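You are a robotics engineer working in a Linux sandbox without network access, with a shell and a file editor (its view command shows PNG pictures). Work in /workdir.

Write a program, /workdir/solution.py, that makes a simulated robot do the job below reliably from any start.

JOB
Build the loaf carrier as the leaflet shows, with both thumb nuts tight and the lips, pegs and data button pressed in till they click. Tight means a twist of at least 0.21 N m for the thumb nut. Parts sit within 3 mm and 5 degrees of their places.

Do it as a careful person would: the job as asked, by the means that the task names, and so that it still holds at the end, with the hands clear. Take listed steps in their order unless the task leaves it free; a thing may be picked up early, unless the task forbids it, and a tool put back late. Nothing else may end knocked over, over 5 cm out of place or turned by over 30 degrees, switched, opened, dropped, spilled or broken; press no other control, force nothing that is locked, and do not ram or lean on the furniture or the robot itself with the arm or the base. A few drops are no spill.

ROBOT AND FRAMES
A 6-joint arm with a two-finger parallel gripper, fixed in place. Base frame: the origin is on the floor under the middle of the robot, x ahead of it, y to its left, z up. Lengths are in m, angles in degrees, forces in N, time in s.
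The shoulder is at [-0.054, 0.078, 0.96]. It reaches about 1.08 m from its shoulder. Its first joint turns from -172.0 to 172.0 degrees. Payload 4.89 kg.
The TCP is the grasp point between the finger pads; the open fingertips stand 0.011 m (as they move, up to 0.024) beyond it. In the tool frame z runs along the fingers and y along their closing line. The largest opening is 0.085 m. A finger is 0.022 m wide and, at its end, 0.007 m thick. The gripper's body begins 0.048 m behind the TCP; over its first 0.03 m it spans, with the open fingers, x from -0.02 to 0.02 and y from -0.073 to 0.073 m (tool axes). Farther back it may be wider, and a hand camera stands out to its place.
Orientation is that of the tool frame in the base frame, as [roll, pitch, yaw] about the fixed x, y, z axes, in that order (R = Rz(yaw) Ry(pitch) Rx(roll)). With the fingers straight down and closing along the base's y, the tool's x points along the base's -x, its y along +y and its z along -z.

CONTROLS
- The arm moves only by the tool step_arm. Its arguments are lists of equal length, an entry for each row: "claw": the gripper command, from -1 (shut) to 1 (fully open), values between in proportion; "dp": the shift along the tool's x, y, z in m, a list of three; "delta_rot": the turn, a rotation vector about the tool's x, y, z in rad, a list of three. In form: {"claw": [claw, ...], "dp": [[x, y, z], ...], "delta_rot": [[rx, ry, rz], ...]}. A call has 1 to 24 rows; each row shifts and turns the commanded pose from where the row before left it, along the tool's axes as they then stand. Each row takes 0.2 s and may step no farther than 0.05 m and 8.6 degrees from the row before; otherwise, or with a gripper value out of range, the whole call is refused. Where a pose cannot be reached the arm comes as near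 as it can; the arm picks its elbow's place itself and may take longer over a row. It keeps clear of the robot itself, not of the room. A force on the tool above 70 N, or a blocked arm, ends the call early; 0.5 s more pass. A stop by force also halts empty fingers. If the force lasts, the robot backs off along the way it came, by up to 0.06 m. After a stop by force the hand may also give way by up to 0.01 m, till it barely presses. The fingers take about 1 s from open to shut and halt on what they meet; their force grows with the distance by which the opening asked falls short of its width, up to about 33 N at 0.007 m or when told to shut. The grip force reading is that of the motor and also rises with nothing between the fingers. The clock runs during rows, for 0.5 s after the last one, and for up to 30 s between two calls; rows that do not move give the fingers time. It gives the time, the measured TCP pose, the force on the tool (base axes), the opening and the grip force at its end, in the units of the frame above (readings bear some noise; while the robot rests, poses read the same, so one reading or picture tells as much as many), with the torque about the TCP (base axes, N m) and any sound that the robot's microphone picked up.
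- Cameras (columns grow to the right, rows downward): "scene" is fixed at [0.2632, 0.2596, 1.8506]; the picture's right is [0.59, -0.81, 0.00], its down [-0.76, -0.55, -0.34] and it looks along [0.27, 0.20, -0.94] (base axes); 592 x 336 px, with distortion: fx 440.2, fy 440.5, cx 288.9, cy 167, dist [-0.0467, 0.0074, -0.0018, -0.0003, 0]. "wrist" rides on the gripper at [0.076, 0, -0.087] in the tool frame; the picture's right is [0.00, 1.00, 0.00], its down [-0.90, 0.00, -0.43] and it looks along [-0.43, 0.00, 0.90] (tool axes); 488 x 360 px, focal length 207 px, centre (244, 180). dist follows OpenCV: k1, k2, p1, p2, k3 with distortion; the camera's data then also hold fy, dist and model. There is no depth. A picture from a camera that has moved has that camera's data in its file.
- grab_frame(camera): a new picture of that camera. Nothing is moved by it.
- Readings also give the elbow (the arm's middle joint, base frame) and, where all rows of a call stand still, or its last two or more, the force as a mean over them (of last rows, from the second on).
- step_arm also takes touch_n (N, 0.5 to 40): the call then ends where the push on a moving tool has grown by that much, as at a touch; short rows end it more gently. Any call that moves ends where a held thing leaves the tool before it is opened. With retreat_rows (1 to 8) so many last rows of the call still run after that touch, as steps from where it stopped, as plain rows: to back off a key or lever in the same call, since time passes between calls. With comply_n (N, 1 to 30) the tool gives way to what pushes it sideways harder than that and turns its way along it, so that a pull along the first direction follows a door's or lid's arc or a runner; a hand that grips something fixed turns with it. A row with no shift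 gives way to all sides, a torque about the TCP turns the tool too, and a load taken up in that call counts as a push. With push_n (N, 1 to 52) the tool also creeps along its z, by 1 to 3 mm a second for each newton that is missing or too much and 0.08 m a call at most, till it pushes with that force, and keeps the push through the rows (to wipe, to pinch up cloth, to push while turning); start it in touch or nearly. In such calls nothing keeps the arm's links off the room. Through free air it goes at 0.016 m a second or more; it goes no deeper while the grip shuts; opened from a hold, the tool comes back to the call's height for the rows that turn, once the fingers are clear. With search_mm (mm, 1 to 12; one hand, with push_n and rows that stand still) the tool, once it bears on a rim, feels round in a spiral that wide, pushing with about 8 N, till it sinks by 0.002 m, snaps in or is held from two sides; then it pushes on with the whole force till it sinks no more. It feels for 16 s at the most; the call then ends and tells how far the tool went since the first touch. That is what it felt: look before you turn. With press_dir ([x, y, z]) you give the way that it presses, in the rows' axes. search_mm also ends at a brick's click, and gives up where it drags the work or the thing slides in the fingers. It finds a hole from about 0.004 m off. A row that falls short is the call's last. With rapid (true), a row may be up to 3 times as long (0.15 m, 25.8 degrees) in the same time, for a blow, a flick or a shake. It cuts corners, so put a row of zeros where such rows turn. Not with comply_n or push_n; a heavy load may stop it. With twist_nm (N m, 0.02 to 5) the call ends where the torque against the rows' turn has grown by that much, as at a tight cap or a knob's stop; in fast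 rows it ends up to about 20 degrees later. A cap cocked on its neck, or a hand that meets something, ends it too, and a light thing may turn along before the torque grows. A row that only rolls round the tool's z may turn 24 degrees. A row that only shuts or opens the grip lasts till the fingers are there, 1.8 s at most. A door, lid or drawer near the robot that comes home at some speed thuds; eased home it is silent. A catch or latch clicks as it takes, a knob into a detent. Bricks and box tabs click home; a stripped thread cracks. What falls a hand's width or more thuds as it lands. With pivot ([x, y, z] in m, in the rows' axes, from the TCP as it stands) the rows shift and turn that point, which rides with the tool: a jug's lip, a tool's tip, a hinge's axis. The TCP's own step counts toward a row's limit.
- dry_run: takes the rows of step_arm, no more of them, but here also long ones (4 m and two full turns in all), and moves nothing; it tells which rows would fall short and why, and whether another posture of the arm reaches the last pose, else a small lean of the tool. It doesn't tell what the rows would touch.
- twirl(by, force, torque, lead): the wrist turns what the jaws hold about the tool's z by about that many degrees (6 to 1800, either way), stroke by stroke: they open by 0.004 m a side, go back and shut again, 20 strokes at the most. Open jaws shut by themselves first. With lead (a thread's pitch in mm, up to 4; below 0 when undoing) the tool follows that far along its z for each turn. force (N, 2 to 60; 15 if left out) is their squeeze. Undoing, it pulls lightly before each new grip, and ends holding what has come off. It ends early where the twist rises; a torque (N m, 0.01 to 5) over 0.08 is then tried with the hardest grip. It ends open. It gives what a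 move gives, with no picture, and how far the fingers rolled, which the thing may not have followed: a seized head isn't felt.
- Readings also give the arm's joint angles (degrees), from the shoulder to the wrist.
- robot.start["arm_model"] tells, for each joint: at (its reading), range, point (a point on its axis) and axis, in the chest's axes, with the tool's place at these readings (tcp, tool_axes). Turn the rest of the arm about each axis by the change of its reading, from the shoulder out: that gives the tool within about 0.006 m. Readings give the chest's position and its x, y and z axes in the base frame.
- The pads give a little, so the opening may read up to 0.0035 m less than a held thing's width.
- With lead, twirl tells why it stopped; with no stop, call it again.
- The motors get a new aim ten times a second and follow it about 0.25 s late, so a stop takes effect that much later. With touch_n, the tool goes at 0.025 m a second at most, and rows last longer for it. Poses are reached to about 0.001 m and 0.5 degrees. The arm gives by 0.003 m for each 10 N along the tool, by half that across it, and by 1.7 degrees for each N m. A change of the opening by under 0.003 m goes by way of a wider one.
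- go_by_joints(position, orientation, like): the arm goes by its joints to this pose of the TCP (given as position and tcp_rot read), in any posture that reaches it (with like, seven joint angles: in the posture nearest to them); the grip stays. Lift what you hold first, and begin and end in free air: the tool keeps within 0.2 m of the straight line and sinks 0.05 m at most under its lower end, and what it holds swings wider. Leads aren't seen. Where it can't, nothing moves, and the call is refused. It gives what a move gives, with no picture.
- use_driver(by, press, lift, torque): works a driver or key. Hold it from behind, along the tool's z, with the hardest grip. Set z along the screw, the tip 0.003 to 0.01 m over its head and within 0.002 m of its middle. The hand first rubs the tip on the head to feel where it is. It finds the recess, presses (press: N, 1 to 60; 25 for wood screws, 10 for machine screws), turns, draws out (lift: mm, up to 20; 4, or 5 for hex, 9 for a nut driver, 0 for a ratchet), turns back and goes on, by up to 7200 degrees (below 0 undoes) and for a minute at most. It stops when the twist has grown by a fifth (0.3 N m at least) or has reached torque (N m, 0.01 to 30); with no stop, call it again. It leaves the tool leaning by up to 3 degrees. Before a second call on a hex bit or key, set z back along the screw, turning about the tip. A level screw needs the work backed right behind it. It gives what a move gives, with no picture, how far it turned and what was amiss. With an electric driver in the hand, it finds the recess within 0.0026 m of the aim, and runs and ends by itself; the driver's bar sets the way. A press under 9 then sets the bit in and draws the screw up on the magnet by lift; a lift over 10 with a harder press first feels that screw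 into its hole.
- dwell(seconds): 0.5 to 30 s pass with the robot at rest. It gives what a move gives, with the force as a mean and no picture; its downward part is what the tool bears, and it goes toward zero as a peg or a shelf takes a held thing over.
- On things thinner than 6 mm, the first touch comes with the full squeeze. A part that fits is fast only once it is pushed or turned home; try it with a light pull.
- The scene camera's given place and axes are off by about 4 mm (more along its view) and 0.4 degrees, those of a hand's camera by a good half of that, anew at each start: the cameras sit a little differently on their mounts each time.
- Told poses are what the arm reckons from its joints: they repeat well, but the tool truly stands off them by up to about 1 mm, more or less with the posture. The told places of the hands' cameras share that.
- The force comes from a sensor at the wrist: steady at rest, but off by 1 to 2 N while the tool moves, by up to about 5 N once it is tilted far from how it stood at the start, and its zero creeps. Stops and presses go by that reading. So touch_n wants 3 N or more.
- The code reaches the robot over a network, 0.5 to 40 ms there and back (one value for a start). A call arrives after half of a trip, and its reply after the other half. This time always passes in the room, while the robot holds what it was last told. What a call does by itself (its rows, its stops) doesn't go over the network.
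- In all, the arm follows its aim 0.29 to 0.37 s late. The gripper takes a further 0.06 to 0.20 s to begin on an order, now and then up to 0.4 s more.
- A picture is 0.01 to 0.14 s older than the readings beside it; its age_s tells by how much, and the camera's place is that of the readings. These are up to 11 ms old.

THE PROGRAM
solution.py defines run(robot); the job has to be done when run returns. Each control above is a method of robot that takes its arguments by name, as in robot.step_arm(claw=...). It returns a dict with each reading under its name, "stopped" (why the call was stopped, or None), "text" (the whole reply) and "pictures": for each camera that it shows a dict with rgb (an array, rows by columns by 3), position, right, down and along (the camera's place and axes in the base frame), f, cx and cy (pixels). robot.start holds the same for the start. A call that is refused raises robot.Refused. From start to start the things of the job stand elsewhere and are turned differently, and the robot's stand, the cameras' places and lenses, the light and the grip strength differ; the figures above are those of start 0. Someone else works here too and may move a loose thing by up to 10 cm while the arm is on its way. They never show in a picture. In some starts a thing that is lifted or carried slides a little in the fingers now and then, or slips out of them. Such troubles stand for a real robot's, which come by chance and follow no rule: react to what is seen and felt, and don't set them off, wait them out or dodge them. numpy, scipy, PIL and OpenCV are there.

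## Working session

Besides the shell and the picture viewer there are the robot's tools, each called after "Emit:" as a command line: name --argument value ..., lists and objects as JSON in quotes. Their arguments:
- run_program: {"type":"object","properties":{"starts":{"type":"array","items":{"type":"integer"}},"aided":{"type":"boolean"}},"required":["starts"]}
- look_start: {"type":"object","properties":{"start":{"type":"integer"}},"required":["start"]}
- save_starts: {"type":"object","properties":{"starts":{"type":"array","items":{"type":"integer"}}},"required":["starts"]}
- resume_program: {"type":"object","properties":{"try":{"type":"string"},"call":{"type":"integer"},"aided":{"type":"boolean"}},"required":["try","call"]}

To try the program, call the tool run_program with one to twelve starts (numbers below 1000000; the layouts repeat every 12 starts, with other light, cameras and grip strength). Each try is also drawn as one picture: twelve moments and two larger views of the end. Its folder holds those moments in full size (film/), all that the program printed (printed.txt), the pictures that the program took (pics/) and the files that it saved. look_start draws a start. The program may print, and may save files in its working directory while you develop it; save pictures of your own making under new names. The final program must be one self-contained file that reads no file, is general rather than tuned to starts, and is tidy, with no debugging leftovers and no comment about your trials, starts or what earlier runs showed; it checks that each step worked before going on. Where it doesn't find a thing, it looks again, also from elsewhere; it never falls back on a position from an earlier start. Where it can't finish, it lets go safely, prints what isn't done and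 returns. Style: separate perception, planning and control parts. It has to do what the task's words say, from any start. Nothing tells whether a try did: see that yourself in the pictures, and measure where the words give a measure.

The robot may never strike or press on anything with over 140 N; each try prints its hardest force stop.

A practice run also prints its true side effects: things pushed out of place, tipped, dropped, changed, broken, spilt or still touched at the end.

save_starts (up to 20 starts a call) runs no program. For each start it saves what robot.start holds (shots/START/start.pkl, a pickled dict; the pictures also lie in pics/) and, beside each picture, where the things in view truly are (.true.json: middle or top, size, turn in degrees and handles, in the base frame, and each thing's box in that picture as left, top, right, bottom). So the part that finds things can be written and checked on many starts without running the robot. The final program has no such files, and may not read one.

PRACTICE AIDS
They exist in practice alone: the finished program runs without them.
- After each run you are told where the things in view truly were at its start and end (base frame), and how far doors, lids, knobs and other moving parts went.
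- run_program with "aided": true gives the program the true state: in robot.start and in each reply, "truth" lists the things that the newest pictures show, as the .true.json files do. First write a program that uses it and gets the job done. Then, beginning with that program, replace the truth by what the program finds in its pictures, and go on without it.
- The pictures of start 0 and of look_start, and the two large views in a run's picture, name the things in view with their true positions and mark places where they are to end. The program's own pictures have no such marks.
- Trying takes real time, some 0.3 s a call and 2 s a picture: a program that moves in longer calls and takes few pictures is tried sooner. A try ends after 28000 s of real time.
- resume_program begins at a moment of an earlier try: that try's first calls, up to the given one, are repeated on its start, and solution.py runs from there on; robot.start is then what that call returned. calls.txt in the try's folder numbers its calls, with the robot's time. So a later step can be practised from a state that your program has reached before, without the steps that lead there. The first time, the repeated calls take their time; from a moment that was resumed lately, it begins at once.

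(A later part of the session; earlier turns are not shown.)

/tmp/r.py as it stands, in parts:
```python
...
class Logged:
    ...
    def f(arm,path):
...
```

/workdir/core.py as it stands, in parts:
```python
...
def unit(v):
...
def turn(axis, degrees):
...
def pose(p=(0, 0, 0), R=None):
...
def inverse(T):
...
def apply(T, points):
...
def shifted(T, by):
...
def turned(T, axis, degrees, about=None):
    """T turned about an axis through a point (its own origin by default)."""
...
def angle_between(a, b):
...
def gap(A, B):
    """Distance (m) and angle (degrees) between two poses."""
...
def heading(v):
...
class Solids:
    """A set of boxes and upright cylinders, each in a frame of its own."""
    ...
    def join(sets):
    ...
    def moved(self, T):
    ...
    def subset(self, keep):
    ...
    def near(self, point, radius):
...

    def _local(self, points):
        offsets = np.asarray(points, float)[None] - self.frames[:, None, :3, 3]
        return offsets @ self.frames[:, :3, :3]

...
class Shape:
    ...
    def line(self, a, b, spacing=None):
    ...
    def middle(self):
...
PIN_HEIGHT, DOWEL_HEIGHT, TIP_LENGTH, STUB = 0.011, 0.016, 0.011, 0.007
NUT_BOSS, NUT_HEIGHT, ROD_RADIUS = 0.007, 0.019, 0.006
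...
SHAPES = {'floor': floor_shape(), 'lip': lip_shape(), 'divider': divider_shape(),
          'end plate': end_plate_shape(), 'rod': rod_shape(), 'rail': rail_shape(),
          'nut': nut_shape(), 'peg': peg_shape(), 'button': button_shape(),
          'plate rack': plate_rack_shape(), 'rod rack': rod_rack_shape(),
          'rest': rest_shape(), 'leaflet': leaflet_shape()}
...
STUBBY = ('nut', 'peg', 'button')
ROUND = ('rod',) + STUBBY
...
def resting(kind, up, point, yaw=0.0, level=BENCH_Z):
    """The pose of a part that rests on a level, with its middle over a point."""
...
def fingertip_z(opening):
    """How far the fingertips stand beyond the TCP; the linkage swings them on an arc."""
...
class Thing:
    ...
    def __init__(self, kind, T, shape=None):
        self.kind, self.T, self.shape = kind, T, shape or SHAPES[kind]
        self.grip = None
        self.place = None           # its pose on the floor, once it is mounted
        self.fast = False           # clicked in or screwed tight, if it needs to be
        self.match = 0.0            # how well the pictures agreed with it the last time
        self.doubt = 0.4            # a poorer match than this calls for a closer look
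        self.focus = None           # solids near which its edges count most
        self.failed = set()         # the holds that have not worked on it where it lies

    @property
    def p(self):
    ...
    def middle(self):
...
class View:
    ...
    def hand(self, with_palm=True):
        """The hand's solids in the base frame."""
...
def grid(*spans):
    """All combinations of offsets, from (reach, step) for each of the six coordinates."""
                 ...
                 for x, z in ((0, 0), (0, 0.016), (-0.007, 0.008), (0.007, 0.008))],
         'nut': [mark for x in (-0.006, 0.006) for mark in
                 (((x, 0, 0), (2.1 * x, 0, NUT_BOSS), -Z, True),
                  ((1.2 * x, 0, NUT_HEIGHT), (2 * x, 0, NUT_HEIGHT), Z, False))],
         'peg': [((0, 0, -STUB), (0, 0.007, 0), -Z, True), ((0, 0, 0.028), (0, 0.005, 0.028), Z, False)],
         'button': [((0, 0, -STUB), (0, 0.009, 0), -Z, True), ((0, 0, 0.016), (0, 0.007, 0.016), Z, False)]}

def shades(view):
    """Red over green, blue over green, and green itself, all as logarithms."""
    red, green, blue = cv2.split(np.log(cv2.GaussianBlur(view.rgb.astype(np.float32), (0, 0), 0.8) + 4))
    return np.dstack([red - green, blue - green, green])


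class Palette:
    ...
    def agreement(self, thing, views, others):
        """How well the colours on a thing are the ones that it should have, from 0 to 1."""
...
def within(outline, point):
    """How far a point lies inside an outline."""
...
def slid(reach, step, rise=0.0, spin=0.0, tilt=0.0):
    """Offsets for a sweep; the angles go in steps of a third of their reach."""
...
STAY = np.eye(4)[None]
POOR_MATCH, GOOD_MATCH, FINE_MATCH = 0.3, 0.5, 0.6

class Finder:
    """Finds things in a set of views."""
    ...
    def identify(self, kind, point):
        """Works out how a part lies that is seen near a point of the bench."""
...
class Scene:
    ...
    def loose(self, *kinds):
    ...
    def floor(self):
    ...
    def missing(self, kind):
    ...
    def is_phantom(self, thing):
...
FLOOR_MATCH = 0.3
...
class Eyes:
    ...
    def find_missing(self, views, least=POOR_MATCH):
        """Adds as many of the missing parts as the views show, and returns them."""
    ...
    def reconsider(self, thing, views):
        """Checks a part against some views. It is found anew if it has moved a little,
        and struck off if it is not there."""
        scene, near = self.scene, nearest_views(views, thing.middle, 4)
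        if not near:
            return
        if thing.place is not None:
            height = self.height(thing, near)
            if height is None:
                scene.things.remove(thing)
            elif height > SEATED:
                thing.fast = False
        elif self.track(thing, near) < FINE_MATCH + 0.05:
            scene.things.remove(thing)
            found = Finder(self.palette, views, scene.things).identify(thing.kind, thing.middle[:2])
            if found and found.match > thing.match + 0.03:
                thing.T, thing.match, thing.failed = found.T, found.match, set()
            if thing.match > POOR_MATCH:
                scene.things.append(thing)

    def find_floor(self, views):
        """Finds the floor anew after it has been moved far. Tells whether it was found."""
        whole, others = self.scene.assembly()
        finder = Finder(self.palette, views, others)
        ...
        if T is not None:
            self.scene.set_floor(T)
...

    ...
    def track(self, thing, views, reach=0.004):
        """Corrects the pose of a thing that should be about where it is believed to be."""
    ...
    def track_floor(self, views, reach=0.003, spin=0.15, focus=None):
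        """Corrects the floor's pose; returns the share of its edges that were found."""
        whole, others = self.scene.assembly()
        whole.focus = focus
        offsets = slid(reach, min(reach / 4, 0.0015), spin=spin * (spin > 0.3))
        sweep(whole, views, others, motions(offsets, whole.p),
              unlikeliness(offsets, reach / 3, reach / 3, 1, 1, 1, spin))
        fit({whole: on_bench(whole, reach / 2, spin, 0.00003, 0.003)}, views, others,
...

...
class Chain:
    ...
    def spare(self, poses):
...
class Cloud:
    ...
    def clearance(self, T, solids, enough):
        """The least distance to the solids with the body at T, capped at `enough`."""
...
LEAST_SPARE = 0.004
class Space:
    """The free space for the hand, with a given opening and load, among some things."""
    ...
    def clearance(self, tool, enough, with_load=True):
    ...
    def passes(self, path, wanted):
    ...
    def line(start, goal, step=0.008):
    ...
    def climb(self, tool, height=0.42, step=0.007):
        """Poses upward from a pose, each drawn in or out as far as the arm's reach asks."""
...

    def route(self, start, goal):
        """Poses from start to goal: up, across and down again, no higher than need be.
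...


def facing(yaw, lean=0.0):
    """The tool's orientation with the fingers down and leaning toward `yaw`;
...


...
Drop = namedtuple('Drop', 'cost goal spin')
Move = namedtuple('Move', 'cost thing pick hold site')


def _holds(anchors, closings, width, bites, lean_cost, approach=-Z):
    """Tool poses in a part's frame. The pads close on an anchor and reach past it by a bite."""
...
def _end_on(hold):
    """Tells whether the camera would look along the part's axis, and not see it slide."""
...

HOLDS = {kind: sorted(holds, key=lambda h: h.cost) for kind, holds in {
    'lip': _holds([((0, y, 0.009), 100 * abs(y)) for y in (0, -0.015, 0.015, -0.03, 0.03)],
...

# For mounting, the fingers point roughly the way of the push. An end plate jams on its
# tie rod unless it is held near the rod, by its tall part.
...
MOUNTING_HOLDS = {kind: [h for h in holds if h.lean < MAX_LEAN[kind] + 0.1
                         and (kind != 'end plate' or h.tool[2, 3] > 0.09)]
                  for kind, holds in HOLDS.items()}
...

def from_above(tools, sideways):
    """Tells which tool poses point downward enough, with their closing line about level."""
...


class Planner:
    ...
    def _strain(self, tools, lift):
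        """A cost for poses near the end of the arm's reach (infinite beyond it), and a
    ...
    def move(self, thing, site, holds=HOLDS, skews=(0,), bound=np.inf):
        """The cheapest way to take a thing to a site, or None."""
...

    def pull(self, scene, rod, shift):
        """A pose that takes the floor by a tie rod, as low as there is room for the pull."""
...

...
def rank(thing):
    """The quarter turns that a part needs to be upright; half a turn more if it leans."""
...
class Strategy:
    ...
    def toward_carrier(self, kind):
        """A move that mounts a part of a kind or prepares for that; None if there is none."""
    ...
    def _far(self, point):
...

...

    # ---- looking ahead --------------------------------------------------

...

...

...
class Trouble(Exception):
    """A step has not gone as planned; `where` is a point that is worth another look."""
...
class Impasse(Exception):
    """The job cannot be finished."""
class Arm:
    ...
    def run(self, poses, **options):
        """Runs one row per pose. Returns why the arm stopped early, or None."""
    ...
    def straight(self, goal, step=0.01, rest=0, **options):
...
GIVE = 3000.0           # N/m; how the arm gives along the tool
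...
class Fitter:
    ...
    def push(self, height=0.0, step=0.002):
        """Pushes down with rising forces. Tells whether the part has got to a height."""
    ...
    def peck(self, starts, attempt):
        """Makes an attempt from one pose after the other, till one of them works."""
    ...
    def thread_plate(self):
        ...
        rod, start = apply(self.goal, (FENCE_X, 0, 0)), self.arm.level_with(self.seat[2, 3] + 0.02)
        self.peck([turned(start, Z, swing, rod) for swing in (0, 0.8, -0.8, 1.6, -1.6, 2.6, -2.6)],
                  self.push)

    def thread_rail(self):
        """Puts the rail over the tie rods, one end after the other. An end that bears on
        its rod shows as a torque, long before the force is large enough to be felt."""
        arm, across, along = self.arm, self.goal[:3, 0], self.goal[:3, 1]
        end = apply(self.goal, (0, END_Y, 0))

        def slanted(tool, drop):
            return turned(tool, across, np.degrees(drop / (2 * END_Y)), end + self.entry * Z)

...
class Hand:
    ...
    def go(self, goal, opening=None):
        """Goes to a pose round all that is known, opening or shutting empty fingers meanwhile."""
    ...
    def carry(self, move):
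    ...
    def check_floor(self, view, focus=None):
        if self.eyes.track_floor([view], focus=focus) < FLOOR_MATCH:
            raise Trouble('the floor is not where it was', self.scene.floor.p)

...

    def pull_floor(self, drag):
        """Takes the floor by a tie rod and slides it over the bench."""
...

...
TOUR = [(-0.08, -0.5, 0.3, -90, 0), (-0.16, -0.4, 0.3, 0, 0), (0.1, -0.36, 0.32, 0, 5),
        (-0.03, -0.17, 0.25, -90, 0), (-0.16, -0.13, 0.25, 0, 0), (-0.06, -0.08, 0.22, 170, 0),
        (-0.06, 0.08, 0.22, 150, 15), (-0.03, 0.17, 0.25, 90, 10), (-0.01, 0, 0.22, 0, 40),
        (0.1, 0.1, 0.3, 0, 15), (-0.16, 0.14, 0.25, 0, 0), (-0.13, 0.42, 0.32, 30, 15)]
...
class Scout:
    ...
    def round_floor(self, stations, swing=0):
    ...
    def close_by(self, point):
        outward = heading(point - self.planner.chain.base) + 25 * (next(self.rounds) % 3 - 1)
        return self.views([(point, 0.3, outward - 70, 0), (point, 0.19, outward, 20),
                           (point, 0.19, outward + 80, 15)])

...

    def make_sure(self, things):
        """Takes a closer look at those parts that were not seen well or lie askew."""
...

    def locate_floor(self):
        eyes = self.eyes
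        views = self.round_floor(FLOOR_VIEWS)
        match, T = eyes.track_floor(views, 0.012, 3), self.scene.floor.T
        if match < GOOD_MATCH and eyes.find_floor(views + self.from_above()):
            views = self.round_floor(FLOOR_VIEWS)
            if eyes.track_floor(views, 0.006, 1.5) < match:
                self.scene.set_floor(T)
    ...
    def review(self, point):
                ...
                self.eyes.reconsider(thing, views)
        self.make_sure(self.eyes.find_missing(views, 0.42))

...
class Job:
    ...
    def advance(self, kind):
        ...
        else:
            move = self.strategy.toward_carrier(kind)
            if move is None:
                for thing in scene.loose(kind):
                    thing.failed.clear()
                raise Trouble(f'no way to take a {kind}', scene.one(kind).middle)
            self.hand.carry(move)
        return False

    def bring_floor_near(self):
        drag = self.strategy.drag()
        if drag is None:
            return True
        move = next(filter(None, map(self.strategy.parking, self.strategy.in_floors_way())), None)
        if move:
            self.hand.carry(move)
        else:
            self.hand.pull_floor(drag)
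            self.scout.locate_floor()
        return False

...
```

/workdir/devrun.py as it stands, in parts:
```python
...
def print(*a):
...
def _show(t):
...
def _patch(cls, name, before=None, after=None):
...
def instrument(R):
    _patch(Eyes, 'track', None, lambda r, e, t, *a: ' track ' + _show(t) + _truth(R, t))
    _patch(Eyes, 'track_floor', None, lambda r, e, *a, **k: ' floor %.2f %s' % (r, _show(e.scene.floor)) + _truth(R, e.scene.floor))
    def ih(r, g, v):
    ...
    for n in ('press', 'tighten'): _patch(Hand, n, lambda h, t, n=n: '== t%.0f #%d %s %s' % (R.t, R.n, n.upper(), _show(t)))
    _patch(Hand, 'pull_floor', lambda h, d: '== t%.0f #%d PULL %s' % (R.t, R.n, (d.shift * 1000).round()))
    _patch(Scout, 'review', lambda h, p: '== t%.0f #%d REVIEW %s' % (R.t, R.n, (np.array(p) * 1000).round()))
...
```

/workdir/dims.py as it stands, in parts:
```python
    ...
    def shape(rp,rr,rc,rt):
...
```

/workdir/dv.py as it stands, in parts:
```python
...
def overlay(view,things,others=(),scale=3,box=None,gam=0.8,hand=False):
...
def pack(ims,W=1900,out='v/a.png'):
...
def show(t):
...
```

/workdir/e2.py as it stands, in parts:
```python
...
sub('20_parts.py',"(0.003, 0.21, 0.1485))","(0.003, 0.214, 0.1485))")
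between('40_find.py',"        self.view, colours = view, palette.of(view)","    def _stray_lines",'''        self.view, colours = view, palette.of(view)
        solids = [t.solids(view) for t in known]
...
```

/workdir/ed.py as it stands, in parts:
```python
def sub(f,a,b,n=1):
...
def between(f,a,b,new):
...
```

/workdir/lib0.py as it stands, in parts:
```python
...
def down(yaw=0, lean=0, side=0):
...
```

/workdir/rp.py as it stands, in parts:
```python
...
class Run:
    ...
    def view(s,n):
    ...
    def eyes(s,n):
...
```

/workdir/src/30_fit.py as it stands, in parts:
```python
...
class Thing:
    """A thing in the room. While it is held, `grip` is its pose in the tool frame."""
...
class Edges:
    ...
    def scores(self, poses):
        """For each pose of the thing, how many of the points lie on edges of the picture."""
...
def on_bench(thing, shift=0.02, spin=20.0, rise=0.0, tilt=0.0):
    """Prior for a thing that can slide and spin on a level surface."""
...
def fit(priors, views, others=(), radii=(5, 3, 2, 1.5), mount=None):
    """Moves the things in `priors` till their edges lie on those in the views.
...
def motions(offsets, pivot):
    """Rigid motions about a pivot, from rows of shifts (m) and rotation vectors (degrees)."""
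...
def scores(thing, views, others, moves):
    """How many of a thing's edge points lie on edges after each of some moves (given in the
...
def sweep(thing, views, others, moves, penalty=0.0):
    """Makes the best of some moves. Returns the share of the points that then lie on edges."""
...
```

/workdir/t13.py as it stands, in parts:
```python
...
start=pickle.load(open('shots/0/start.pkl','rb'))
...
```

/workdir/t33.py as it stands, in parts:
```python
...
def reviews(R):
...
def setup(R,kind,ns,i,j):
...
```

View /workdir/v/a.png

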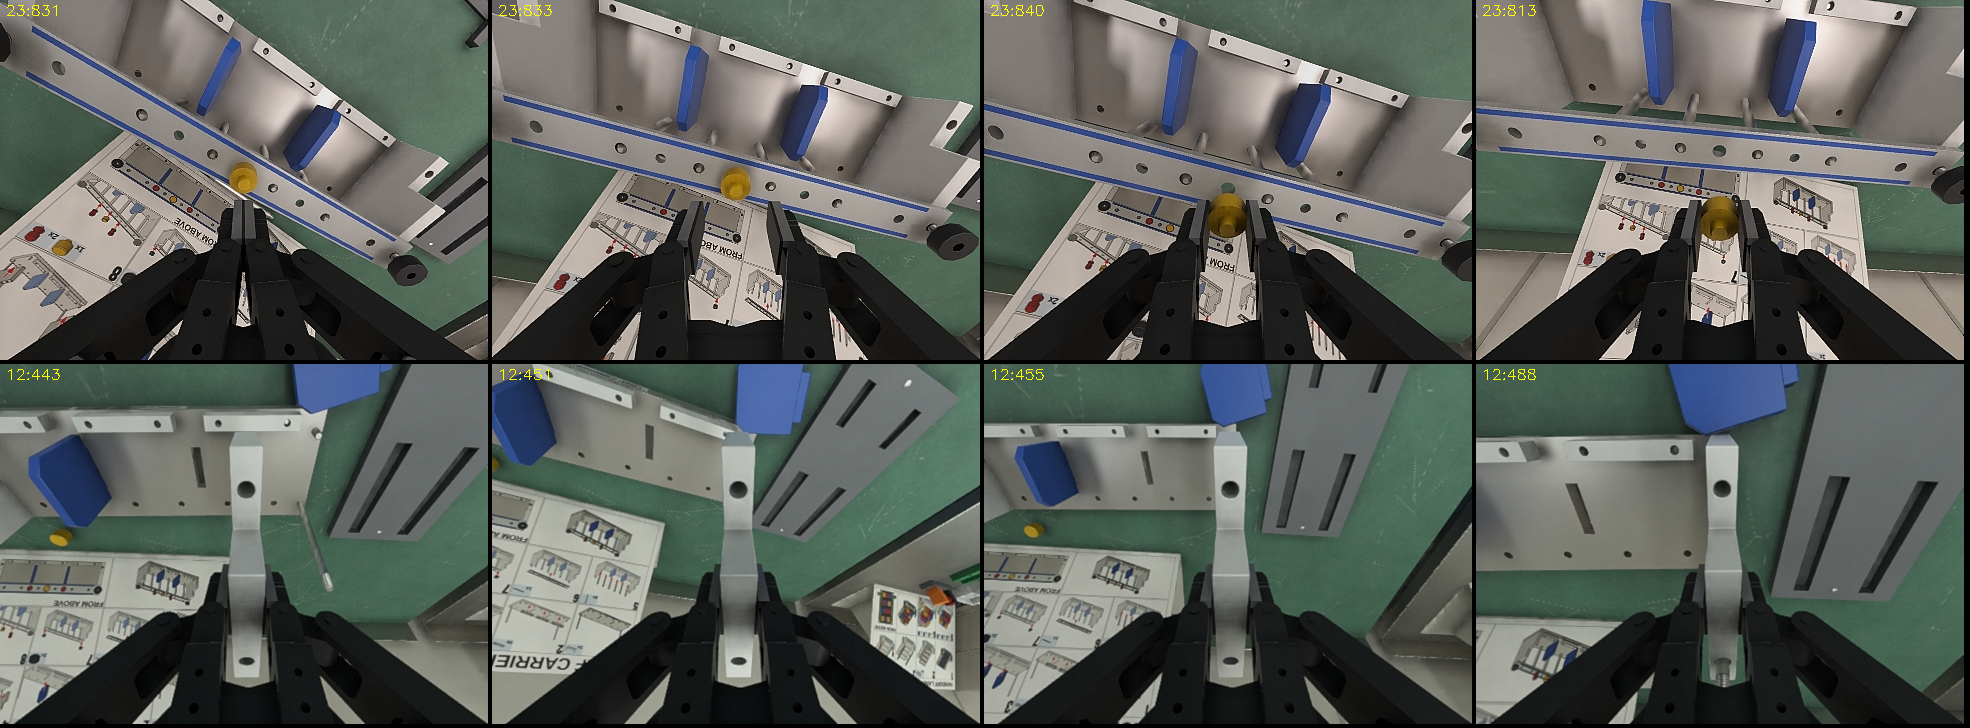

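```bash
cd /workdir; cat > t37.py <<'E'
from t33 import *
import warnings; warnings.simplefilter('ignore')
R=Run('022_start23')
for k,ns,i,j in reviews(R):
    if ns[0]==781: break
e,V=setup(R,k,ns,i,j); V+= [R.view(787)]; ims=[]
for vs in (V[:3],V):
  for up in (Z,-Z):
    t=Thing('button',resting('button',up,(0.488,-0.0532)))
    sweep(t,vs,e.scene.things,motions(slid(0.006,0.0005),t.middle)); fit({t:on_bench(t,0.003,5,0.0005)},vs,e.scene.things,(2,1.5,1.2))
    print(show(t),[ '%.2f/%d'%(sweep(t,[v],(),STAY),scores(t,[v],(),STAY)[1]) for v in vs],e.palette.agreement(t,vs,()),[round(angle_between(v.eye-t.middle,Z)) for v in vs])
    if len(vs)>3: ims+=[overlay(v,[t],(),scale=8,box='auto') for v in vs]
pack(ims,W=1700)
E
python3 t37.py; sed -n '/^class Edges/,/^def scores/p' src/30_fit.py
```

```text
button [489.4 -53.2 747. ] [-0.  0.  0.] m 0.00 ['0.84/14', '0.00/1', '0.73/25'] 0.8666666666666667 [15, 11, 19]
button [488.2 -53.9 755.8] [-180.     -0.    179.96] m 0.00 ['0.89/38', '0.00/1', '0.82/60'] 0.7333333333333334 [16, 11, 19]
button [486.  -54.4 747.3] [-0.   -0.    0.02] m 0.00 ['0.63/14', '0.00/1', '0.68/26', '0.73/29'] 1.0 [16, 12, 20, 25]
button [488.2 -53.2 756. ] [ 180.      0.   -179.96] m 0.00 ['0.84/37', '0.00/1', '0.77/57', '0.84/63'] 0.7 [15, 11, 19, 26]
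class Edges:
    """The edge points of one thing that one view should show."""

    def __init__(self, thing, view, others):
        self.thing, self.view = thing, view
        T, eye = thing.pose_in(view), view.eye
        local, tangents, inward = thing.shape.outline(apply(inverse(T), eye))
        points = apply(T, local)
        pixels, depth = view.project(points)
        keep = np.flatnonzero(view.inside(pixels, depth))
        if len(keep) and thing.shape is not PADS:
            nearer = points[keep] + 0.0012 * unit(eye - points[keep])
            blockers = [thing.solids(view).grown(-0.0002)]
            blockers += [o.solids(view).grown(0.0003) for o in others if o is not thing]
            blockers.append(view.hand(with_palm=thing.grip is None).grown(0.0012))
            keep = keep[~Solids.join(blockers).hide(eye, nearer)]
        points, pixels = points[keep], pixels[keep]
        along = view.project(points + 1e-4 * tangents[keep] @ T[:3, :3].T)[0] - pixels
        self.normals = unit(along)[:, ::-1] * (1, -1)
        into = view.project(points + 1e-4 * inward[keep] @ T[:3, :3].T)[0] - pixels
        self.dark_side = np.sign((into * self.normals).sum(axis=1)) * inward[keep].any(axis=1)
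        self.local, self.pixels = local[keep], pixels
        self.weight = self._distinctness(pixels)
        if thing.focus is not None:
            self.weight *= 3 / (1 + (np.maximum(thing.focus.distance(points), 0) / 0.035) ** 2)
        if thing.grip is not None and thing.shape is not PADS:
            self.weight *= 0.4 + 1.6 * self.normals[:, 1] ** 2      # a slide moves the cross edges

    def _distinctness(self, pixels):
        """Edges with a parallel one close beside them blur together and count little."""
        weight = np.ones(len(pixels))
        if len(pixels) > 1:
            i, j = cKDTree(pixels).query_pairs(5.0, output_type='ndarray').T
            across = np.abs(((pixels[i] - pixels[j]) * self.normals[i]).sum(axis=1))
            parallel = np.abs((self.normals[i] * self.normals[j]).sum(axis=1)) > 0.97
            close = parallel & (across > 0.5) & (across < 2.8)
            close &= (self.dark_side[i] == 0) | (self.dark_side[j] == 0)
            weight[i[close]] = weight[j[close]] = 0.15
        return weight

    def __len__(self):
        return len(self.local)

    def strength(self, pixels):
        """Edge strength at pixels (..., point, 2), zero where the edge runs another way."""
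        across, along = self.view.slopes(pixels, self.normals)
        size = np.sqrt((across ** 2).mean(axis=-1))
        wrong = self.dark_side * across.mean(axis=-1) > 0
        return np.where(wrong | (np.sqrt((along ** 2).mean(axis=-1)) > 0.9 * size), 0, size)

    def scores(self, poses):
        """For each pose of the thing, how many of the points lie on edges of the picture."""
        points = self.local @ poses[:, :3, :3].transpose(0, 2, 1) + poses[:, None, :3, 3]
        s = self.strength(self.view.project(points)[0])
        return (np.maximum(s - 0.8, 0) / (s + 2.5)) @ self.weight

    def match(self, radius):
        """Looks along each normal for the picture's edge."""
        pixels = self.view.project(apply(self.thing.pose_in(self.view), self.local))[0]
        steps = np.arange(-radius - 0.5, radius + 0.51, 0.5)
        s = self.strength(pixels + steps[:, None, None] * self.normals)
        peak = (s[1:-1] >= s[:-2]) & (s[1:-1] > s[2:]) & (s[1:-1] > 1.5)
        merit = peak * np.sqrt(s[1:-1]) * np.exp(-(steps[1:-1, None] / radius) ** 2)
        k, n = merit.argmax(axis=0) + 1, np.arange(len(self))
        a, b, c = s[k - 1, n], s[k, n], s[k + 1, n]
        offset = steps[k] + 0.25 * np.clip((a - c) / np.minimum(a - 2 * b + c, -1e-6), -1, 1)
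        self.target = pixels + offset[:, None] * self.normals
        self.found = merit.max(axis=0) > 0
        self.trust = self.found * self.weight * np.minimum(b / 8, 1) ** 2
        self.offset = offset

    def equations(self):
        """Residuals (pixels) and their slopes by the thing's pose and by the camera's."""
        view, T = self.view, self.thing.pose_in(self.view)
        points = apply(T, self.local)
        q = apply(inverse(view.camera), points)
        xy = q[:, :2] / q[:, 2:]
        residual = ((view.centre + view.f * xy - self.target) * self.normals).sum(axis=1)
        d = np.column_stack([self.normals, -(self.normals * xy).sum(axis=1)]) * view.f / q[:, 2:]
        d_local = d @ view.camera[:3, :3].T @ T[:3, :3]
        return (residual, np.hstack([d_local, np.cross(self.local, d_local)]),
                -np.hstack([d, np.cross(q, d)]))


def nudged(T, step):
    return T @ pose(step[:3], Rotation.from_rotvec(step[3:]).as_matrix())


def difference(T0, T):
    D = inverse(T0) @ T
    return np.r_[D[:3, 3], Rotation.from_matrix(D[:3, :3]).as_rotvec()]


def freedom(shift, angle, axes=None, pivot=(0, 0, 0)):
    """Prior information on a pose: how far (m, degrees) it may move along and about
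    some axes through a pivot, both given in the thing's own frame."""
    sigma = np.r_[np.broadcast_to(shift, 3), np.radians(np.broadcast_to(angle, 3))]
    A = np.eye(3) if axes is None else np.asarray(axes).T
    to_axes = np.block([[A, -A @ np.cross(np.eye(3), pivot)], [np.zeros((3, 3)), A]])
    scaled = to_axes / np.maximum(sigma, 1e-6)[:, None]
    return scaled.T @ scaled


def on_bench(thing, shift=0.02, spin=20.0, rise=0.0, tilt=0.0):
    """Prior for a thing that can slide and spin on a level surface."""
    return freedom((shift, shift, rise), (tilt, tilt, spin), axes=thing.T[:3, :3].T,
                   pivot=apply(inverse(thing.T), thing.middle))


EDGE_NOISE = 0.8        # pixels; generous, as neighbouring points err alike


def fit(priors, views, others=(), radii=(5, 3, 2, 1.5), mount=None):
    """Moves the things in `priors` till their edges lie on those in the views.
    With `mount` the camera's seat is fitted too."""
    things = list(priors)
    slot = {t: slice(6 * i, 6 * i + 6) for i, t in enumerate(things)}
    n = 6 * len(things) + 6
    seat = slice(n - 6, n)
    state = lambda t: t.T if t.grip is None else t.grip
    first = {t: state(t) for t in things}
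    everything = list(dict.fromkeys([*others, *things]))
    for round_, radius in enumerate(radii):
        if round_ % 2 == 0:
            edges = [Edges(t, v, everything) for v in views for t in things]
            edges = [e for e in edges if len(e)]
        for e in edges:
            e.match(radius)
        for _ in range(3):
            H, g = np.zeros((n, n)), np.zeros(n)
            for t in things:
                H[slot[t], slot[t]] = priors[t]
                g[slot[t]] = priors[t] @ difference(first[t], state(t))
            H[seat, seat] = freedom(0.003, 0.4) if mount else np.eye(6)
            if mount:
                g[seat] = H[seat, seat] @ difference(np.eye(4), mount.error)
            for e in edges:
                residual, by_thing, by_camera = e.equations()
                w = e.trust / (1 + (residual / (0.3 * radius)) ** 2) / EDGE_NOISE ** 2
                J = np.hstack([by_thing, by_camera * bool(mount)])
                index = np.r_[slot[e.thing], seat]
                H[np.ix_(index, index)] += J.T @ (w[:, None] * J)
                g[index] += J.T @ (w * residual)
            step = -np.linalg.solve(H, g)
            for t in things:
                if t.grip is None:
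                    t.T = nudged(t.T, step[slot[t]])
                else:
                    t.grip = nudged(t.grip, step[slot[t]])
            if mount:
                mount.error = nudged(mount.error, step[seat])


def grid(*spans):
    """All combinations of offsets, from (reach, step) for each of the six coordinates."""
    ticks = [np.arange(-round(reach / step), round(reach / step) + 1) * step if reach else [0.0]
             for reach, step in spans]
    return np.array(list(itertools.product(*ticks)))


def motions(offsets, pivot):
    """Rigid motions about a pivot, from rows of shifts (m) and rotation vectors (degrees)."""
    M = np.tile(np.eye(4), (len(offsets), 1, 1))
    M[:, :3, :3] = Rotation.from_rotvec(np.radians(offsets[:, 3:])).as_matrix()
    M[:, :3, 3] = pivot + offsets[:, :3] - M[:, :3, :3] @ pivot
    return M


def scores(thing, views, others, moves):
```

```bash
cd /workdir; cp -r src src_bak4; cat > e1.py <<'E'
from ed import *
# ---- marks, reconsider, phantoms
between('40_find.py',"""         'nut': [mark for x""","""

def shades""","""         'nut': [mark for x in (-0.006, 0.006) for mark in
                 (((x, 0, 0), (2.1 * x, 0, NUT_BOSS), -Z, True),
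                  ((1.2 * x, 0, NUT_HEIGHT), (2 * x, 0, NUT_HEIGHT), Z, False))]}
""")
between('45_scene.py',"        elif self.track(thing, near) < FINE_MATCH + 0.05:","    def find_floor","""        elif self.track(thing, near) < FINE_MATCH + 0.05 or thing.kind in STUBBY:
            scene.things.remove(thing)
            found = Finder(self.palette, views, scene.things).identify(thing.kind, thing.middle[:2])
            if found and found.match > thing.match + 0.03 and not scene.is_phantom(found):
                if np.linalg.norm(found.middle - thing.middle) > 0.008:
                    thing.failed = set()
                thing.T, thing.match = found.T, found.match
            if thing.match > POOR_MATCH:
                scene.things.append(thing)
            else:
                scene.phantoms.append(thing)

""")
sub('45_scene.py',"""        whole.focus = focus
""","""        whole.focus = focus
        if scores(whole, views, others, STAY)[1] < 10:
            return None
""")
sub('45_scene.py','''"""Corrects the floor's pose; returns the share of its edges that were found."""''','''"""Corrects the floor's pose. Returns the share of its edges that were found, or None
        if it should not be in view at all."""''')
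sub('75_hand.py',"""        if self.eyes.track_floor([view], focus=focus) < FLOOR_MATCH:
""","""        match = self.eyes.track_floor([view], focus=focus)
        if match is not None and match < FLOOR_MATCH:
""")
sub('80_job.py',"match, T = eyes.track_floor(views, 0.012, 3), self.scene.floor.T","match, T = eyes.track_floor(views, 0.012, 3) or 0.0, self.scene.floor.T")
sub('80_job.py',"if eyes.track_floor(views, 0.006, 1.5) < match:","if (eyes.track_floor(views, 0.006, 1.5) or 0.0) < match:")
sub('devrun.py',"' floor %.2f %s' % (r, _show","' floor %.2f %s' % (-1 if r is None else r, _show")
sub('80_job.py',"""(point, 0.19, outward, 20),
                           (point, 0.19, outward + 80, 15)])""","""(point, 0.18, outward - 25, 48),
                           (point, 0.19, outward, 12), (point, 0.19, outward + 80, 25)])""")
between('80_job.py',"    def make_sure","    def locate_floor",'''    def make_sure(self, things, enough=GOOD_MATCH):
        """Takes a closer look at those parts that were not seen well enough or lie askew."""
        for thing in things:
            if thing in self.scene.things and (thing.match < enough or rank(thing) % 1):
                self.eyes.reconsider(thing, self.close_by(thing.middle))

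    def search(self, kind):
        """Looks all over the bench, from other sides each time, till no part of a kind is missing."""
        for swing in (0, 50, -50):
            if swing < 0:
                self.scene.phantoms.clear()
            views = self.round_floor(TOUR, swing) + self.from_above(swing)
            self.make_sure(self.eyes.find_missing(views), SURE_MATCH)
            if not self.scene.missing(kind):
                return
        raise Impasse(f'a {kind} is nowhere to be seen')

''')
sub('80_job.py',"self.make_sure(self.eyes.find_missing(views, 0.42))","self.make_sure(self.eyes.find_missing(views, 0.42), SURE_MATCH)")
sub('40_find.py',"POOR_MATCH, GOOD_MATCH, FINE_MATCH = 0.3, 0.5, 0.6","POOR_MATCH, GOOD_MATCH, FINE_MATCH, SURE_MATCH = 0.3, 0.5, 0.6, 0.85")
sub('30_fit.py',"""        self.failed = set()         # the holds that have not worked on it where it lies
""","""        self.failed = set()         # the holds that have not worked on it where it lies
        self.strokes = 0            # how often a fingertip has been drawn over it
""")

# ---- purchase
between('60_grasps.py',"HOLDS = {kind: sorted(","# For mounting, the fingers",'''def _purchase(kind, hold):
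    """How far in from their rims the pads bear on a part."""
    x, back = (grid((0.01, 0.001), (0.018, 0.001)) + (0, 0.018)).T
    inside, solids = np.minimum(0.011 - np.abs(x), back), SHAPES[kind].solids.moved(inverse(hold.tool))
    faces = [np.column_stack([x, 0 * x + side * (hold.width / 2 - 0.00025), fingertip_z(hold.width) - back])
             for side in (-1, 1)]
    return min(inside[solids.distance(face) < 0].max(initial=0) for face in faces)


def _ranked(kind, holds):
    """The holds that give enough purchase, the best first."""
    rated = [(hold, _purchase(kind, hold)) for hold in holds]
    return sorted((hold._replace(cost=hold.cost + 250 * max(0.007 - purchase, 0))
                   for hold, purchase in rated if purchase > 0.0035), key=lambda hold: hold.cost)


HOLDS = {kind: _ranked(kind, holds) for kind, holds in {
    'lip': _holds([((0, y, 0.009), 100 * abs(y)) for y in (0, -0.015, 0.015, -0.03, 0.03)],
                  [X], 0.014, (0.006, 0.003, 0.0, -0.003), 0.05)
    + _holds([((0, y, 0.008), 3) for y in (-0.03, 0.03)], [Z], 0.016, (0.003, 0.0, -0.003), 0.02, -X),
    'divider': _holds([((0, 0, 0.056), 0), ((-0.024, 0, 0.05), 1), ((0.024, 0, 0.05), 1)],
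                      [Y], 0.01, (0.012, 0.006), 0.02)
    + _holds([((0, 0, 0.042), 4), ((0, 0, 0.014), 5)], [X], 0.08, (0.0035, 0.0, -0.003, -0.0057), 0.02),
    'end plate': _holds([((0.009, 0, 0.096), 0), ((-0.004, 0, 0.098), 0.4), ((0.045, 0, 0.098), 1.5),
                         ((-0.046, 0, 0.056), 3), ((-0.053, 0, 0.063), 5), ((0, 0, 0.07), 4)],
                        [Y, -Y], 0.016, (0.016, 0.011, 0.006), 0.015)
    + [h for side in (Y, -Y) for h in
       _holds([((-0.04, 0, 0.038), 5)], [Z, -Z], 0.076, (0.005, 0.002, -0.0015), 0.02, side)],
    'rod': [h for h in _holds([((0, 0, 0.098), 0), ((0, 0, 0.07), 2)], [Y], 0.012,
                              (0.014, 0.0045, 0.0005, -0.002, -0.0043), 0.05) if not _end_on(h)],
    'rail': _holds([((0, y, 0.004), 100 * abs(y)) for y in (0, -0.02, 0.02)],
                   [X], 0.04, (0.008, 0.004, 0.002), 0.1),
    'nut': _holds([((0, 0, 0.013), 0)], [Y], 0.032, (0.006, 0.003, 0.0, -0.003), 0.05),
    'peg': _holds([((0, 0, 0.0205), 0)], [Y], 0.02, (0.0175, 0.008, 0.004, 0.001), 0.05),
    'button': _holds([((0, 0, 0.009), 0)], [Y], 0.024, (0.006, 0.003, 0.0), 0.05),
}.items()}

''')

# ---- routes
between('50_reach.py',"    def route(self, start, goal):","def facing",'''    def direct(self, start, goal):
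        """The way that turns the tool as the arc does, but keeps the TCP on a straight line."""
        arc = self.arc(start, goal)
        points = np.linspace(start[:3, 3], goal[:3, 3], len(arc) + 1)[1:]
        path = [pose(point, T[:3, :3]) for point, T in zip(points, arc)]
        return path if self.chain.spare(path).min() > LEAST_SPARE else arc

    def _margin(self, tool):
        """The room that is asked for on the way to or from a pose."""
        return float(min(0.005, self.clearance(tool, 0.006) - 0.001))

    def way_out(self, tool):
        """Poses that lead from a pose up into the open, stepping aside first if need be,
        each with the room round it."""
        asides = [-0.045 * tool[:3, 2]] + [r * turn(Z, a) @ X for r in (0.012, 0.03)
                                           for a in range(0, 360, 60)]
        margin, ways = self._margin(tool), []
        for path in itertools.chain([[]], (self.line(tool, shifted(tool, by)) for by in asides)):
            path = [tool] + path
            path += self.climb(path[-1])[1:]
            room = list(itertools.takewhile(margin.__le__, (self.clearance(T, 0.05) for T in path)))
            ways.append((path, room))
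            if len(room) == len(path) or max(room, default=0) > 0.04:
                break
        return max(ways, key=lambda way: max(way[1], default=0))

    def route(self, start, goal):
        """Poses from start to goal: up, across and down again, no higher than need be.
        None if there is no way."""
        distance, angle = gap(start, goal)
        if (distance < 0.07 and angle < 40
                and self.passes(self.line(start, goal), min(self._margin(start), self._margin(goal)))):
            return self.line(start, goal)
        (up, down), rooms = zip(self.way_out(start), self.way_out(goal))
        crossings = (self.direct, self.arc) if self.load else (self.arc,)
        for wanted, crossing in itertools.product((0.04, 0.025, 0.012), crossings):
            stops = [[i for i in range(0, len(room), 4) if room[i] >= wanted] for room in rooms]
            for i, j in sorted(itertools.product(*stops), key=sum):
                across = crossing(up[i], down[j])
                if self.passes(across, wanted):
                    return up[1:i + 1] + across + down[:j][::-1]
        return None


''')

# ---- raking
sub('10_geometry.py',"""    def _local(self, points):""","""    def tops(self):
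        return self.frames[:, 2, 3] + (np.abs(self.frames[:, 2, :3]) * self.halves).sum(axis=1)

    def _local(self, points):""")
sub('60_grasps.py',"""Move = namedtuple('Move', 'cost thing pick hold site')
""","""Move = namedtuple('Move', 'cost thing pick hold site')
Stroke = namedtuple('Stroke', 'thing tool shift force')     # without force, it hooks from behind
""")
sub('60_grasps.py',"""def from_above(tools, sideways):""",'''def rolls(thing):
    return thing.kind in ROUND and abs(thing.T[2, 2]) < 0.5


def from_above(tools, sideways):''')
sub('60_grasps.py',"""    def pull(self, scene, rod, shift):""",'''    def stroke(self, thing, shift):
        """How the lowest edge of the shut fingertips can draw a part along: from behind if there
        is room, else by pressing on it. A part that rolls escapes a pressing edge soon."""
        way, own, space = unit(shift), thing.solids(), self.space(0.0, without=[thing])
        skin = apply(thing.T, thing.shape.skin)
        rear, low = ((thing.middle - skin) @ way).max(), skin[:, 2].min() + 0.003
        sideways = (0, 0.03, -0.03) if thing.kind == 'rod' else (0,)
        for behind, lean, aside, swing in itertools.product(
                (rear + 0.011, rear + 0.004, 0.7 * rear, 0.35 * rear, 0), (10, 28, 45), sideways,
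                (0, 180, 90, -90, 45, -45, 135, -135)):
            R = facing(heading(-way) + swing, lean)
            point = thing.middle - behind * way + aside * np.cross(Z, way)
            tool = pose(np.r_[point[:2], low] - R @ (0.011, 0, fingertip_z(0.0)), R)
            if self._strain(tool[None], 0.03)[0] > 2:
                continue
            rise = next(h for h in np.arange(0, 0.3, 0.0007)
                        if space.hand.clearance(shifted(tool, h * Z), own, 0.001) > 0)
            hooks, tool = behind > rear, shifted(tool, rise * Z)
            if hooks and low + rise > thing.middle[2] + 0.001:
                continue
            trail = behind + 0.0075 * abs(R[:, 1] @ way)
            by = min(2 * trail + 0.003, np.linalg.norm(shift)) * way if rolls(thing) and not hooks else shift
            by = by + hooks * (behind - rear) * way
            if space.passes(Space.line(shifted(tool, 0.03 * Z), tool) + Space.line(tool, shifted(tool, by)),
                            0.0008):
                return Stroke(thing, tool, by, 0 if hooks else 5 if rolls(thing) else 12)
        return None

    def pull(self, scene, rod, shift):''')
sub('65_strategy.py',"""    # ---- looking ahead ---""",'''    # ---- parts that cannot be taken where they lie ------------------------

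    def stroke(self, thing):
        """How to draw a part into the open, or None. Now and then it is the second best way."""
        strokes = (self.planner.stroke(thing, shift) for shift in self._shifts_to_open(thing))
        found = list(itertools.islice(filter(None, strokes), 2 if thing.strokes % 4 == 3 else 1))
        return found[-1] if found else None

    def _shifts_to_open(self, thing):
        """Shifts that give a part more room or bring it nearer, the best first."""
        skin = apply(thing.T, thing.shape.skin)
        solids = Solids.join(t.solids() for t in self.scene.things if t is not thing)
        walls = solids.subset(solids.tops() > skin[:, 2].min() + 0.004).near(thing.middle, 0.35)
        least, options = min(walls.distance(skin).min(), 0.002) - 0.0015, []

        def merit(shift):
            point = thing.middle + shift
            return (min(walls.distance(skin + shift).min(), 0.04) - 0.5 * max(self._far(point) - 0.75, 0)
                    - 2 * max(0.08 - within(self.scene.bench, point), 0) - 0.05 * np.linalg.norm(shift))

        for angle in (90, 270) if rolls(thing) else range(0, 360, 30):
            way = turn(Z, heading(thing.T[:3, 2]) + angle) @ X
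            free = list(itertools.takewhile(lambda shift: walls.distance(skin + shift).min() > least,
                                            np.arange(0.005, 0.09, 0.005)[:, None] * way))
            options += [max(free[2:], key=merit)] if free[2:] else []
        return sorted(options, key=merit, reverse=True)

    # ---- looking ahead ---''')
sub('75_hand.py',"""    def pull_floor(self, drag):""",'''    def rake(self, stroke):
        """Draws a part along with the shut fingertips. Tells whether it may have been met."""
        arm = self.arm
        self.go(shifted(stroke.tool, 0.03 * Z), 0.0)
        touched = arm.straight(shifted(stroke.tool, -0.005 * bool(stroke.force) * Z), 0.002, touch_n=4)
        if touched or not stroke.force:
            arm.straight(shifted(arm.aim, -stroke.force / GIVE * Z), 0.002)
            arm.straight(shifted(arm.aim, stroke.shift), 0.003, touch_n=20)
        arm.straight(shifted(arm.aim, 0.03 * Z), 0.005, rest=1)
        return bool(touched) or not stroke.force

    def pull_floor(self, drag):''')
between('80_job.py',"            move = self.strategy.toward_carrier(kind)","    def bring_floor_near",'''            move = self.strategy.toward_carrier(kind)
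            if move is None:
                self.loosen(min(scene.loose(kind), key=lambda t: t.strokes))
            elif len(move.thing.failed) >= 3:
                self.loosen(move.thing)
            else:
                self.hand.carry(move)
        return False

    def loosen(self, thing):
        """Draws a part into the open that cannot be taken where it lies."""
        where, stroke = thing.middle, self.strategy.stroke(thing)
        thing.failed, thing.strokes = set(), thing.strokes + 1
        if stroke and not self.hand.rake(stroke):
            self.scene.things.remove(thing)
            self.scene.phantoms.append(thing)
        raise Trouble(f'the {thing.kind} could not be taken where it lay', where)

''')

# ---- rocking a plate that sticks on its dowel
sub('75_hand.py',"""        self.peck([turned(start, Z, swing, rod) for swing in (0, 0.8, -0.8, 1.6, -1.6, 2.6, -2.6)],
                  self.push)
""",'''        self.peck([turned(start, Z, swing, rod) for swing in (0, 0.8, -0.8, 1.6, -1.6, 2.6, -2.6)],
                  lambda: self.push() or (self.height < DOWEL_HEIGHT - 0.003 and self.rock(rod)))

    def rock(self, pivot):
        """Rocks a part that sticks, pushing on. Tells whether it has got to its seat."""
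        arm = self.arm
        rows = [turned(arm.aim, axis, angle, pivot) for axis in self.goal[:3, :3].T[::-1]
                for angle in (0.7, 0.7, -0.7, -0.7, 0)]
        arm.run(rows, push_n=12, press_dir=(-arm.aim[2, :3]).tolist())
        return self.height < self.slack
''')
sub('devrun.py',"""    _patch(Hand, 'pull_floor',""","""    _patch(Hand, 'rake', lambda h, s: '== t%.0f #%d RAKE %s by %s force %d' % (R.t, R.n, _show(s.thing), (s.shift * 1000).round(), s.force))
    _patch(Fitter, 'rock', None, lambda r, f, *a: ' rocked %.1f' % (f.height * 1000))
    _patch(Hand, 'pull_floor',""")
E
python3 e1.py; ./build.sh devrun.py; time python3 -c "
from core import *
print({k:(len(v),len(MOUNTING_HOLDS[k])) for k,v in HOLDS.items()})"; python3 t33.py button 022_start19 022_start23 | cut -c1-150; (python3 t13.py 12 13 14 15 16 17 >/tmp/a.txt & python3 t13.py 18 19 20 21 22 23 > /tmp/b.txt; wait); cat /tmp/a.txt /tmp/b.txt
```

```text
{'lip': (624, 180), 'divider': (324, 154), 'end plate': (1152, 234), 'rod': (136, 78), 'rail': (216, 45), 'nut': (66, 3), 'peg': (94, 52), 'button': (70, 39)}
19 487 button 0.5s [810. 287. 752.] t90 m0.75    WAS button [809.7 286.7 756. ] [-180. -0. 180.] m0.66
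23 781 button 0.4s [488. -54. 751.] t180 m0.85    WAS button [489.4 -53.2 747. ] [-0. 0. 0.] m0.67
12 8s lip c0.6 l0 | lip c0.2 l0 | lip c1.7 l0 | DRAG [-25. -10.  -0.] c[0.019 3.154] spare [0.014 0.2  ] | h0.03 l30 | div c0.1 l0 | div c0.6 l15 | end c0.5 l25 | end c3.6 l55 | rod c0.0 l0 | rod c0.0 l0 | rod c0.0 l0 | rod c0.0 l0 | rod c0.1 l0 | rod c0.1 l0 | rai c4.0 l0 | nut c0.0 l0 | nut c0.9 l0 | but c2.4 l15 | peg c0.0 l0 | peg c2.8 l7
13 17s lip c0.2 l0 | lip c3.1 l15 | lip>bench c9.2 l35 | lip c0.2 l0 | DRAG [-80. -15.  -0.] c[ 0.048 10.57 ] spare [0.014 0.128] | h0.03 l30 | early | NOPARK | div c0.1 l0 | div c0.6 l15 | end c0.7 l35 | end>plate rack c4.8 l55 | end c0.4 l15 | rod c0.0 l0 | rod c0.0 l0 | rod c0.0 l0 | rod c0.0 l0 | rod c0.1 l0 | rod c0.1 l0 | rai c0.3 l0 | nut c0.0 l0 | nut c1.0 l0 | but c0.8 l0 | peg c0.0 l0 | peg>bench c7.6 l90 | peg>rod rack c7.8 l70 | peg c0.0 l0
14 12s lip c5.8 l0 | lip c6.6 l35 | lip>bench c12.8 l25 | lip c0.2 l0 | DRAG [-11.  -4.  -0.] c[0.008 1.339] spare [0.013 0.209] | h0.03 l30 | div c0.1 l0 | div c0.6 l15 | end c0.5 l25 | end c3.6 l55 | rod c0.0 l0 | rod c0.0 l0 | rod c0.0 l0 | rod c0.0 l0 | rod c0.1 l0 | rod c0.1 l0 | rai c0.2 l0 | nut c0.0 l0 | nut c1.5 l0 | but c0.0 l0 | peg c0.4 l0 | peg c0.0 l0
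15 7s lip c0.1 l0 | lip c0.2 l0 | lip c1.2 l0 | DRAG [-11.  -4.   0.] c[0.008 1.339] spare [0.014 0.165] | h0.03 l30 | div c0.1 l0 | div c0.4 l7 | end c0.5 l25 | end c1.4 l45 | rod c0.0 l0 | rod c0.0 l0 | rod c0.0 l0 | rod c0.0 l0 | rod c0.1 l0 | rod c0.1 l0 | rai c0.2 l0 | nut c0.0 l0 | nut c1.0 l0 | but c0.0 l0 | peg c0.0 l0 | peg c0.0 l0
16 8s lip c0.3 l0 | lip c3.0 l0 | lip c0.1 l0 | DRAG [-47. -27.  -0.] c[0.041 5.636] spare [0.013 0.143] | h0.03 l30 | div c0.1 l0 | div c0.6 l15 | end c0.7 l35 | end>plate rack c4.9 l55 | end c0.3 l15 | rod c0.0 l0 | rod c0.0 l0 | rod c0.0 l0 | rod c0.0 l0 | rod c0.1 l0 | rod c0.1 l0 | rai c0.3 l0 | nut c0.0 l0 | nut c1.0 l0 | but c0.0 l0 | peg c0.0 l0 | peg c0.0 l0
17 7s lip c0.2 l0 | lip c0.2 l0 | lip c0.2 l0 | DRAG [-37. -21.   0.] c[0.033 4.389] spare [0.014 0.206] | h0.03 l30 | div c0.1 l0 | div c0.6 l15 | end c0.5 l25 | end c3.4 l55 | rod c0.0 l0 | rod c0.0 l0 | rod c0.0 l0 | rod c0.0 l0 | rod c0.1 l0 | rod c0.1 l0 | rai c0.2 l0 | nut c0.0 l0 | nut c1.0 l0 | but c0.0 l0 | peg c1.8 l7 | peg c0.5 l7
18 8s lip c1.3 l0 | lip c0.8 l7 | lip c11.6 l35 | DRAG [-82. -16.  -0.] c[ 0.049 10.88 ] spare [0.015 0.128] | h0.03 l30 | div c0.4 l7 | div c0.9 l35 | end c1.6 l55 | end>plate rack c11.4 l55 | end c0.5 l25 | rod c0.0 l0 | rod c0.0 l0 | rod c0.0 l0 | rod c0.0 l0 | rod c0.1 l0 | rod c0.1 l0 | rai c0.3 l0 | nut c0.3 l0 | nut>bench c0.6 l7 | nut c0.7 l0 | but c0.0 l0 | peg c0.0 l0 | peg c0.0 l0
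19 7s lip c0.1 l0 | lip c2.0 l0 | lip c0.2 l0 | early | nut>bench c3.2 l0 | div c0.1 l0 | div c0.1 l0 | end c0.2 l7 | end c0.7 l35 | rod c0.0 l0 | rod c0.0 l0 | rod c0.0 l0 | rod c0.0 l0 | rod c0.1 l0 | rod c0.2 l0 | rai c0.2 l0 | nut c0.7 l0 | nut c0.0 l0 | but c0.7 l7 | peg c0.0 l0 | peg c0.0 l0
20 14s lip c1.7 l0 | lip c0.2 l0 | nut>bench c0.0 l0 | lip c0.3 l0 | DRAG [-46. -29.  -0.] c[0.041 5.636] spare [0.014 0.204] | h0.03 l30 | early | NOPARK | div c0.1 l0 | div c1.1 l45 | end c0.9 l45 | end>plate rack c9.1 l55 | end c0.6 l25 | rod c0.0 l0 | rod c0.0 l0 | rod c0.0 l0 | rod c0.0 l0 | rod c0.1 l0 | rod c0.2 l0 | rai c0.2 l0 | nut c0.0 l0 | STUCK nut | but c0.0 l0 | peg c0.0 l0 | peg c2.6 l7
21 21s lip c1.9 l0 | lip c2.2 l0 | lip c5.4 l25 | early | NOPARK | early | peg>rod rack c7.7 l70 | div c0.1 l0 | div c0.1 l0 | end c0.1 l0 | end c0.1 l0 | rod c0.0 l0 | rod c0.0 l0 | rod c0.0 l0 | rod c0.0 l0 | rod c0.1 l0 | rod c0.1 l0 | rai c0.3 l0 | nut c0.0 l0 | nut>bench c1.4 l15 | nut c0.0 l0 | but c0.3 l0 | peg c0.0 l0 | peg c0.0 l0
22 8s lip c3.3 l0 | lip c0.1 l0 | lip c4.0 l0 | div c0.1 l0 | div c0.4 l7 | end c0.3 l15 | end c1.1 l45 | rod c0.0 l0 | rod c0.0 l0 | rod c0.0 l0 | rod c0.0 l0 | rod c0.1 l0 | rod c0.1 l0 | rai c0.2 l0 | nut c0.0 l0 | nut>bench c0.1 l0 | nut c0.0 l0 | but c0.0 l0 | peg c2.6 l7 | peg c0.0 l0
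23 6s lip c0.2 l0 | lip c0.2 l0 | nut>bench c0.0 l0 | lip c0.3 l0 | div c0.1 l0 | div c0.4 l0 | end c0.4 l15 | end c3.8 l45 | rod c0.0 l0 | rod c0.0 l0 | rod c0.0 l0 | rod c0.0 l0 | rod c0.1 l0 | rod c0.3 l0 | rai c0.2 l0 | nut c0.0 l0 | nut c0.0 l0 | but c0.4 l7 | peg c0.0 l0 | peg c0.1 l0
real	0m1.680s
user	0m1.812s
sys	0m0.032s
```

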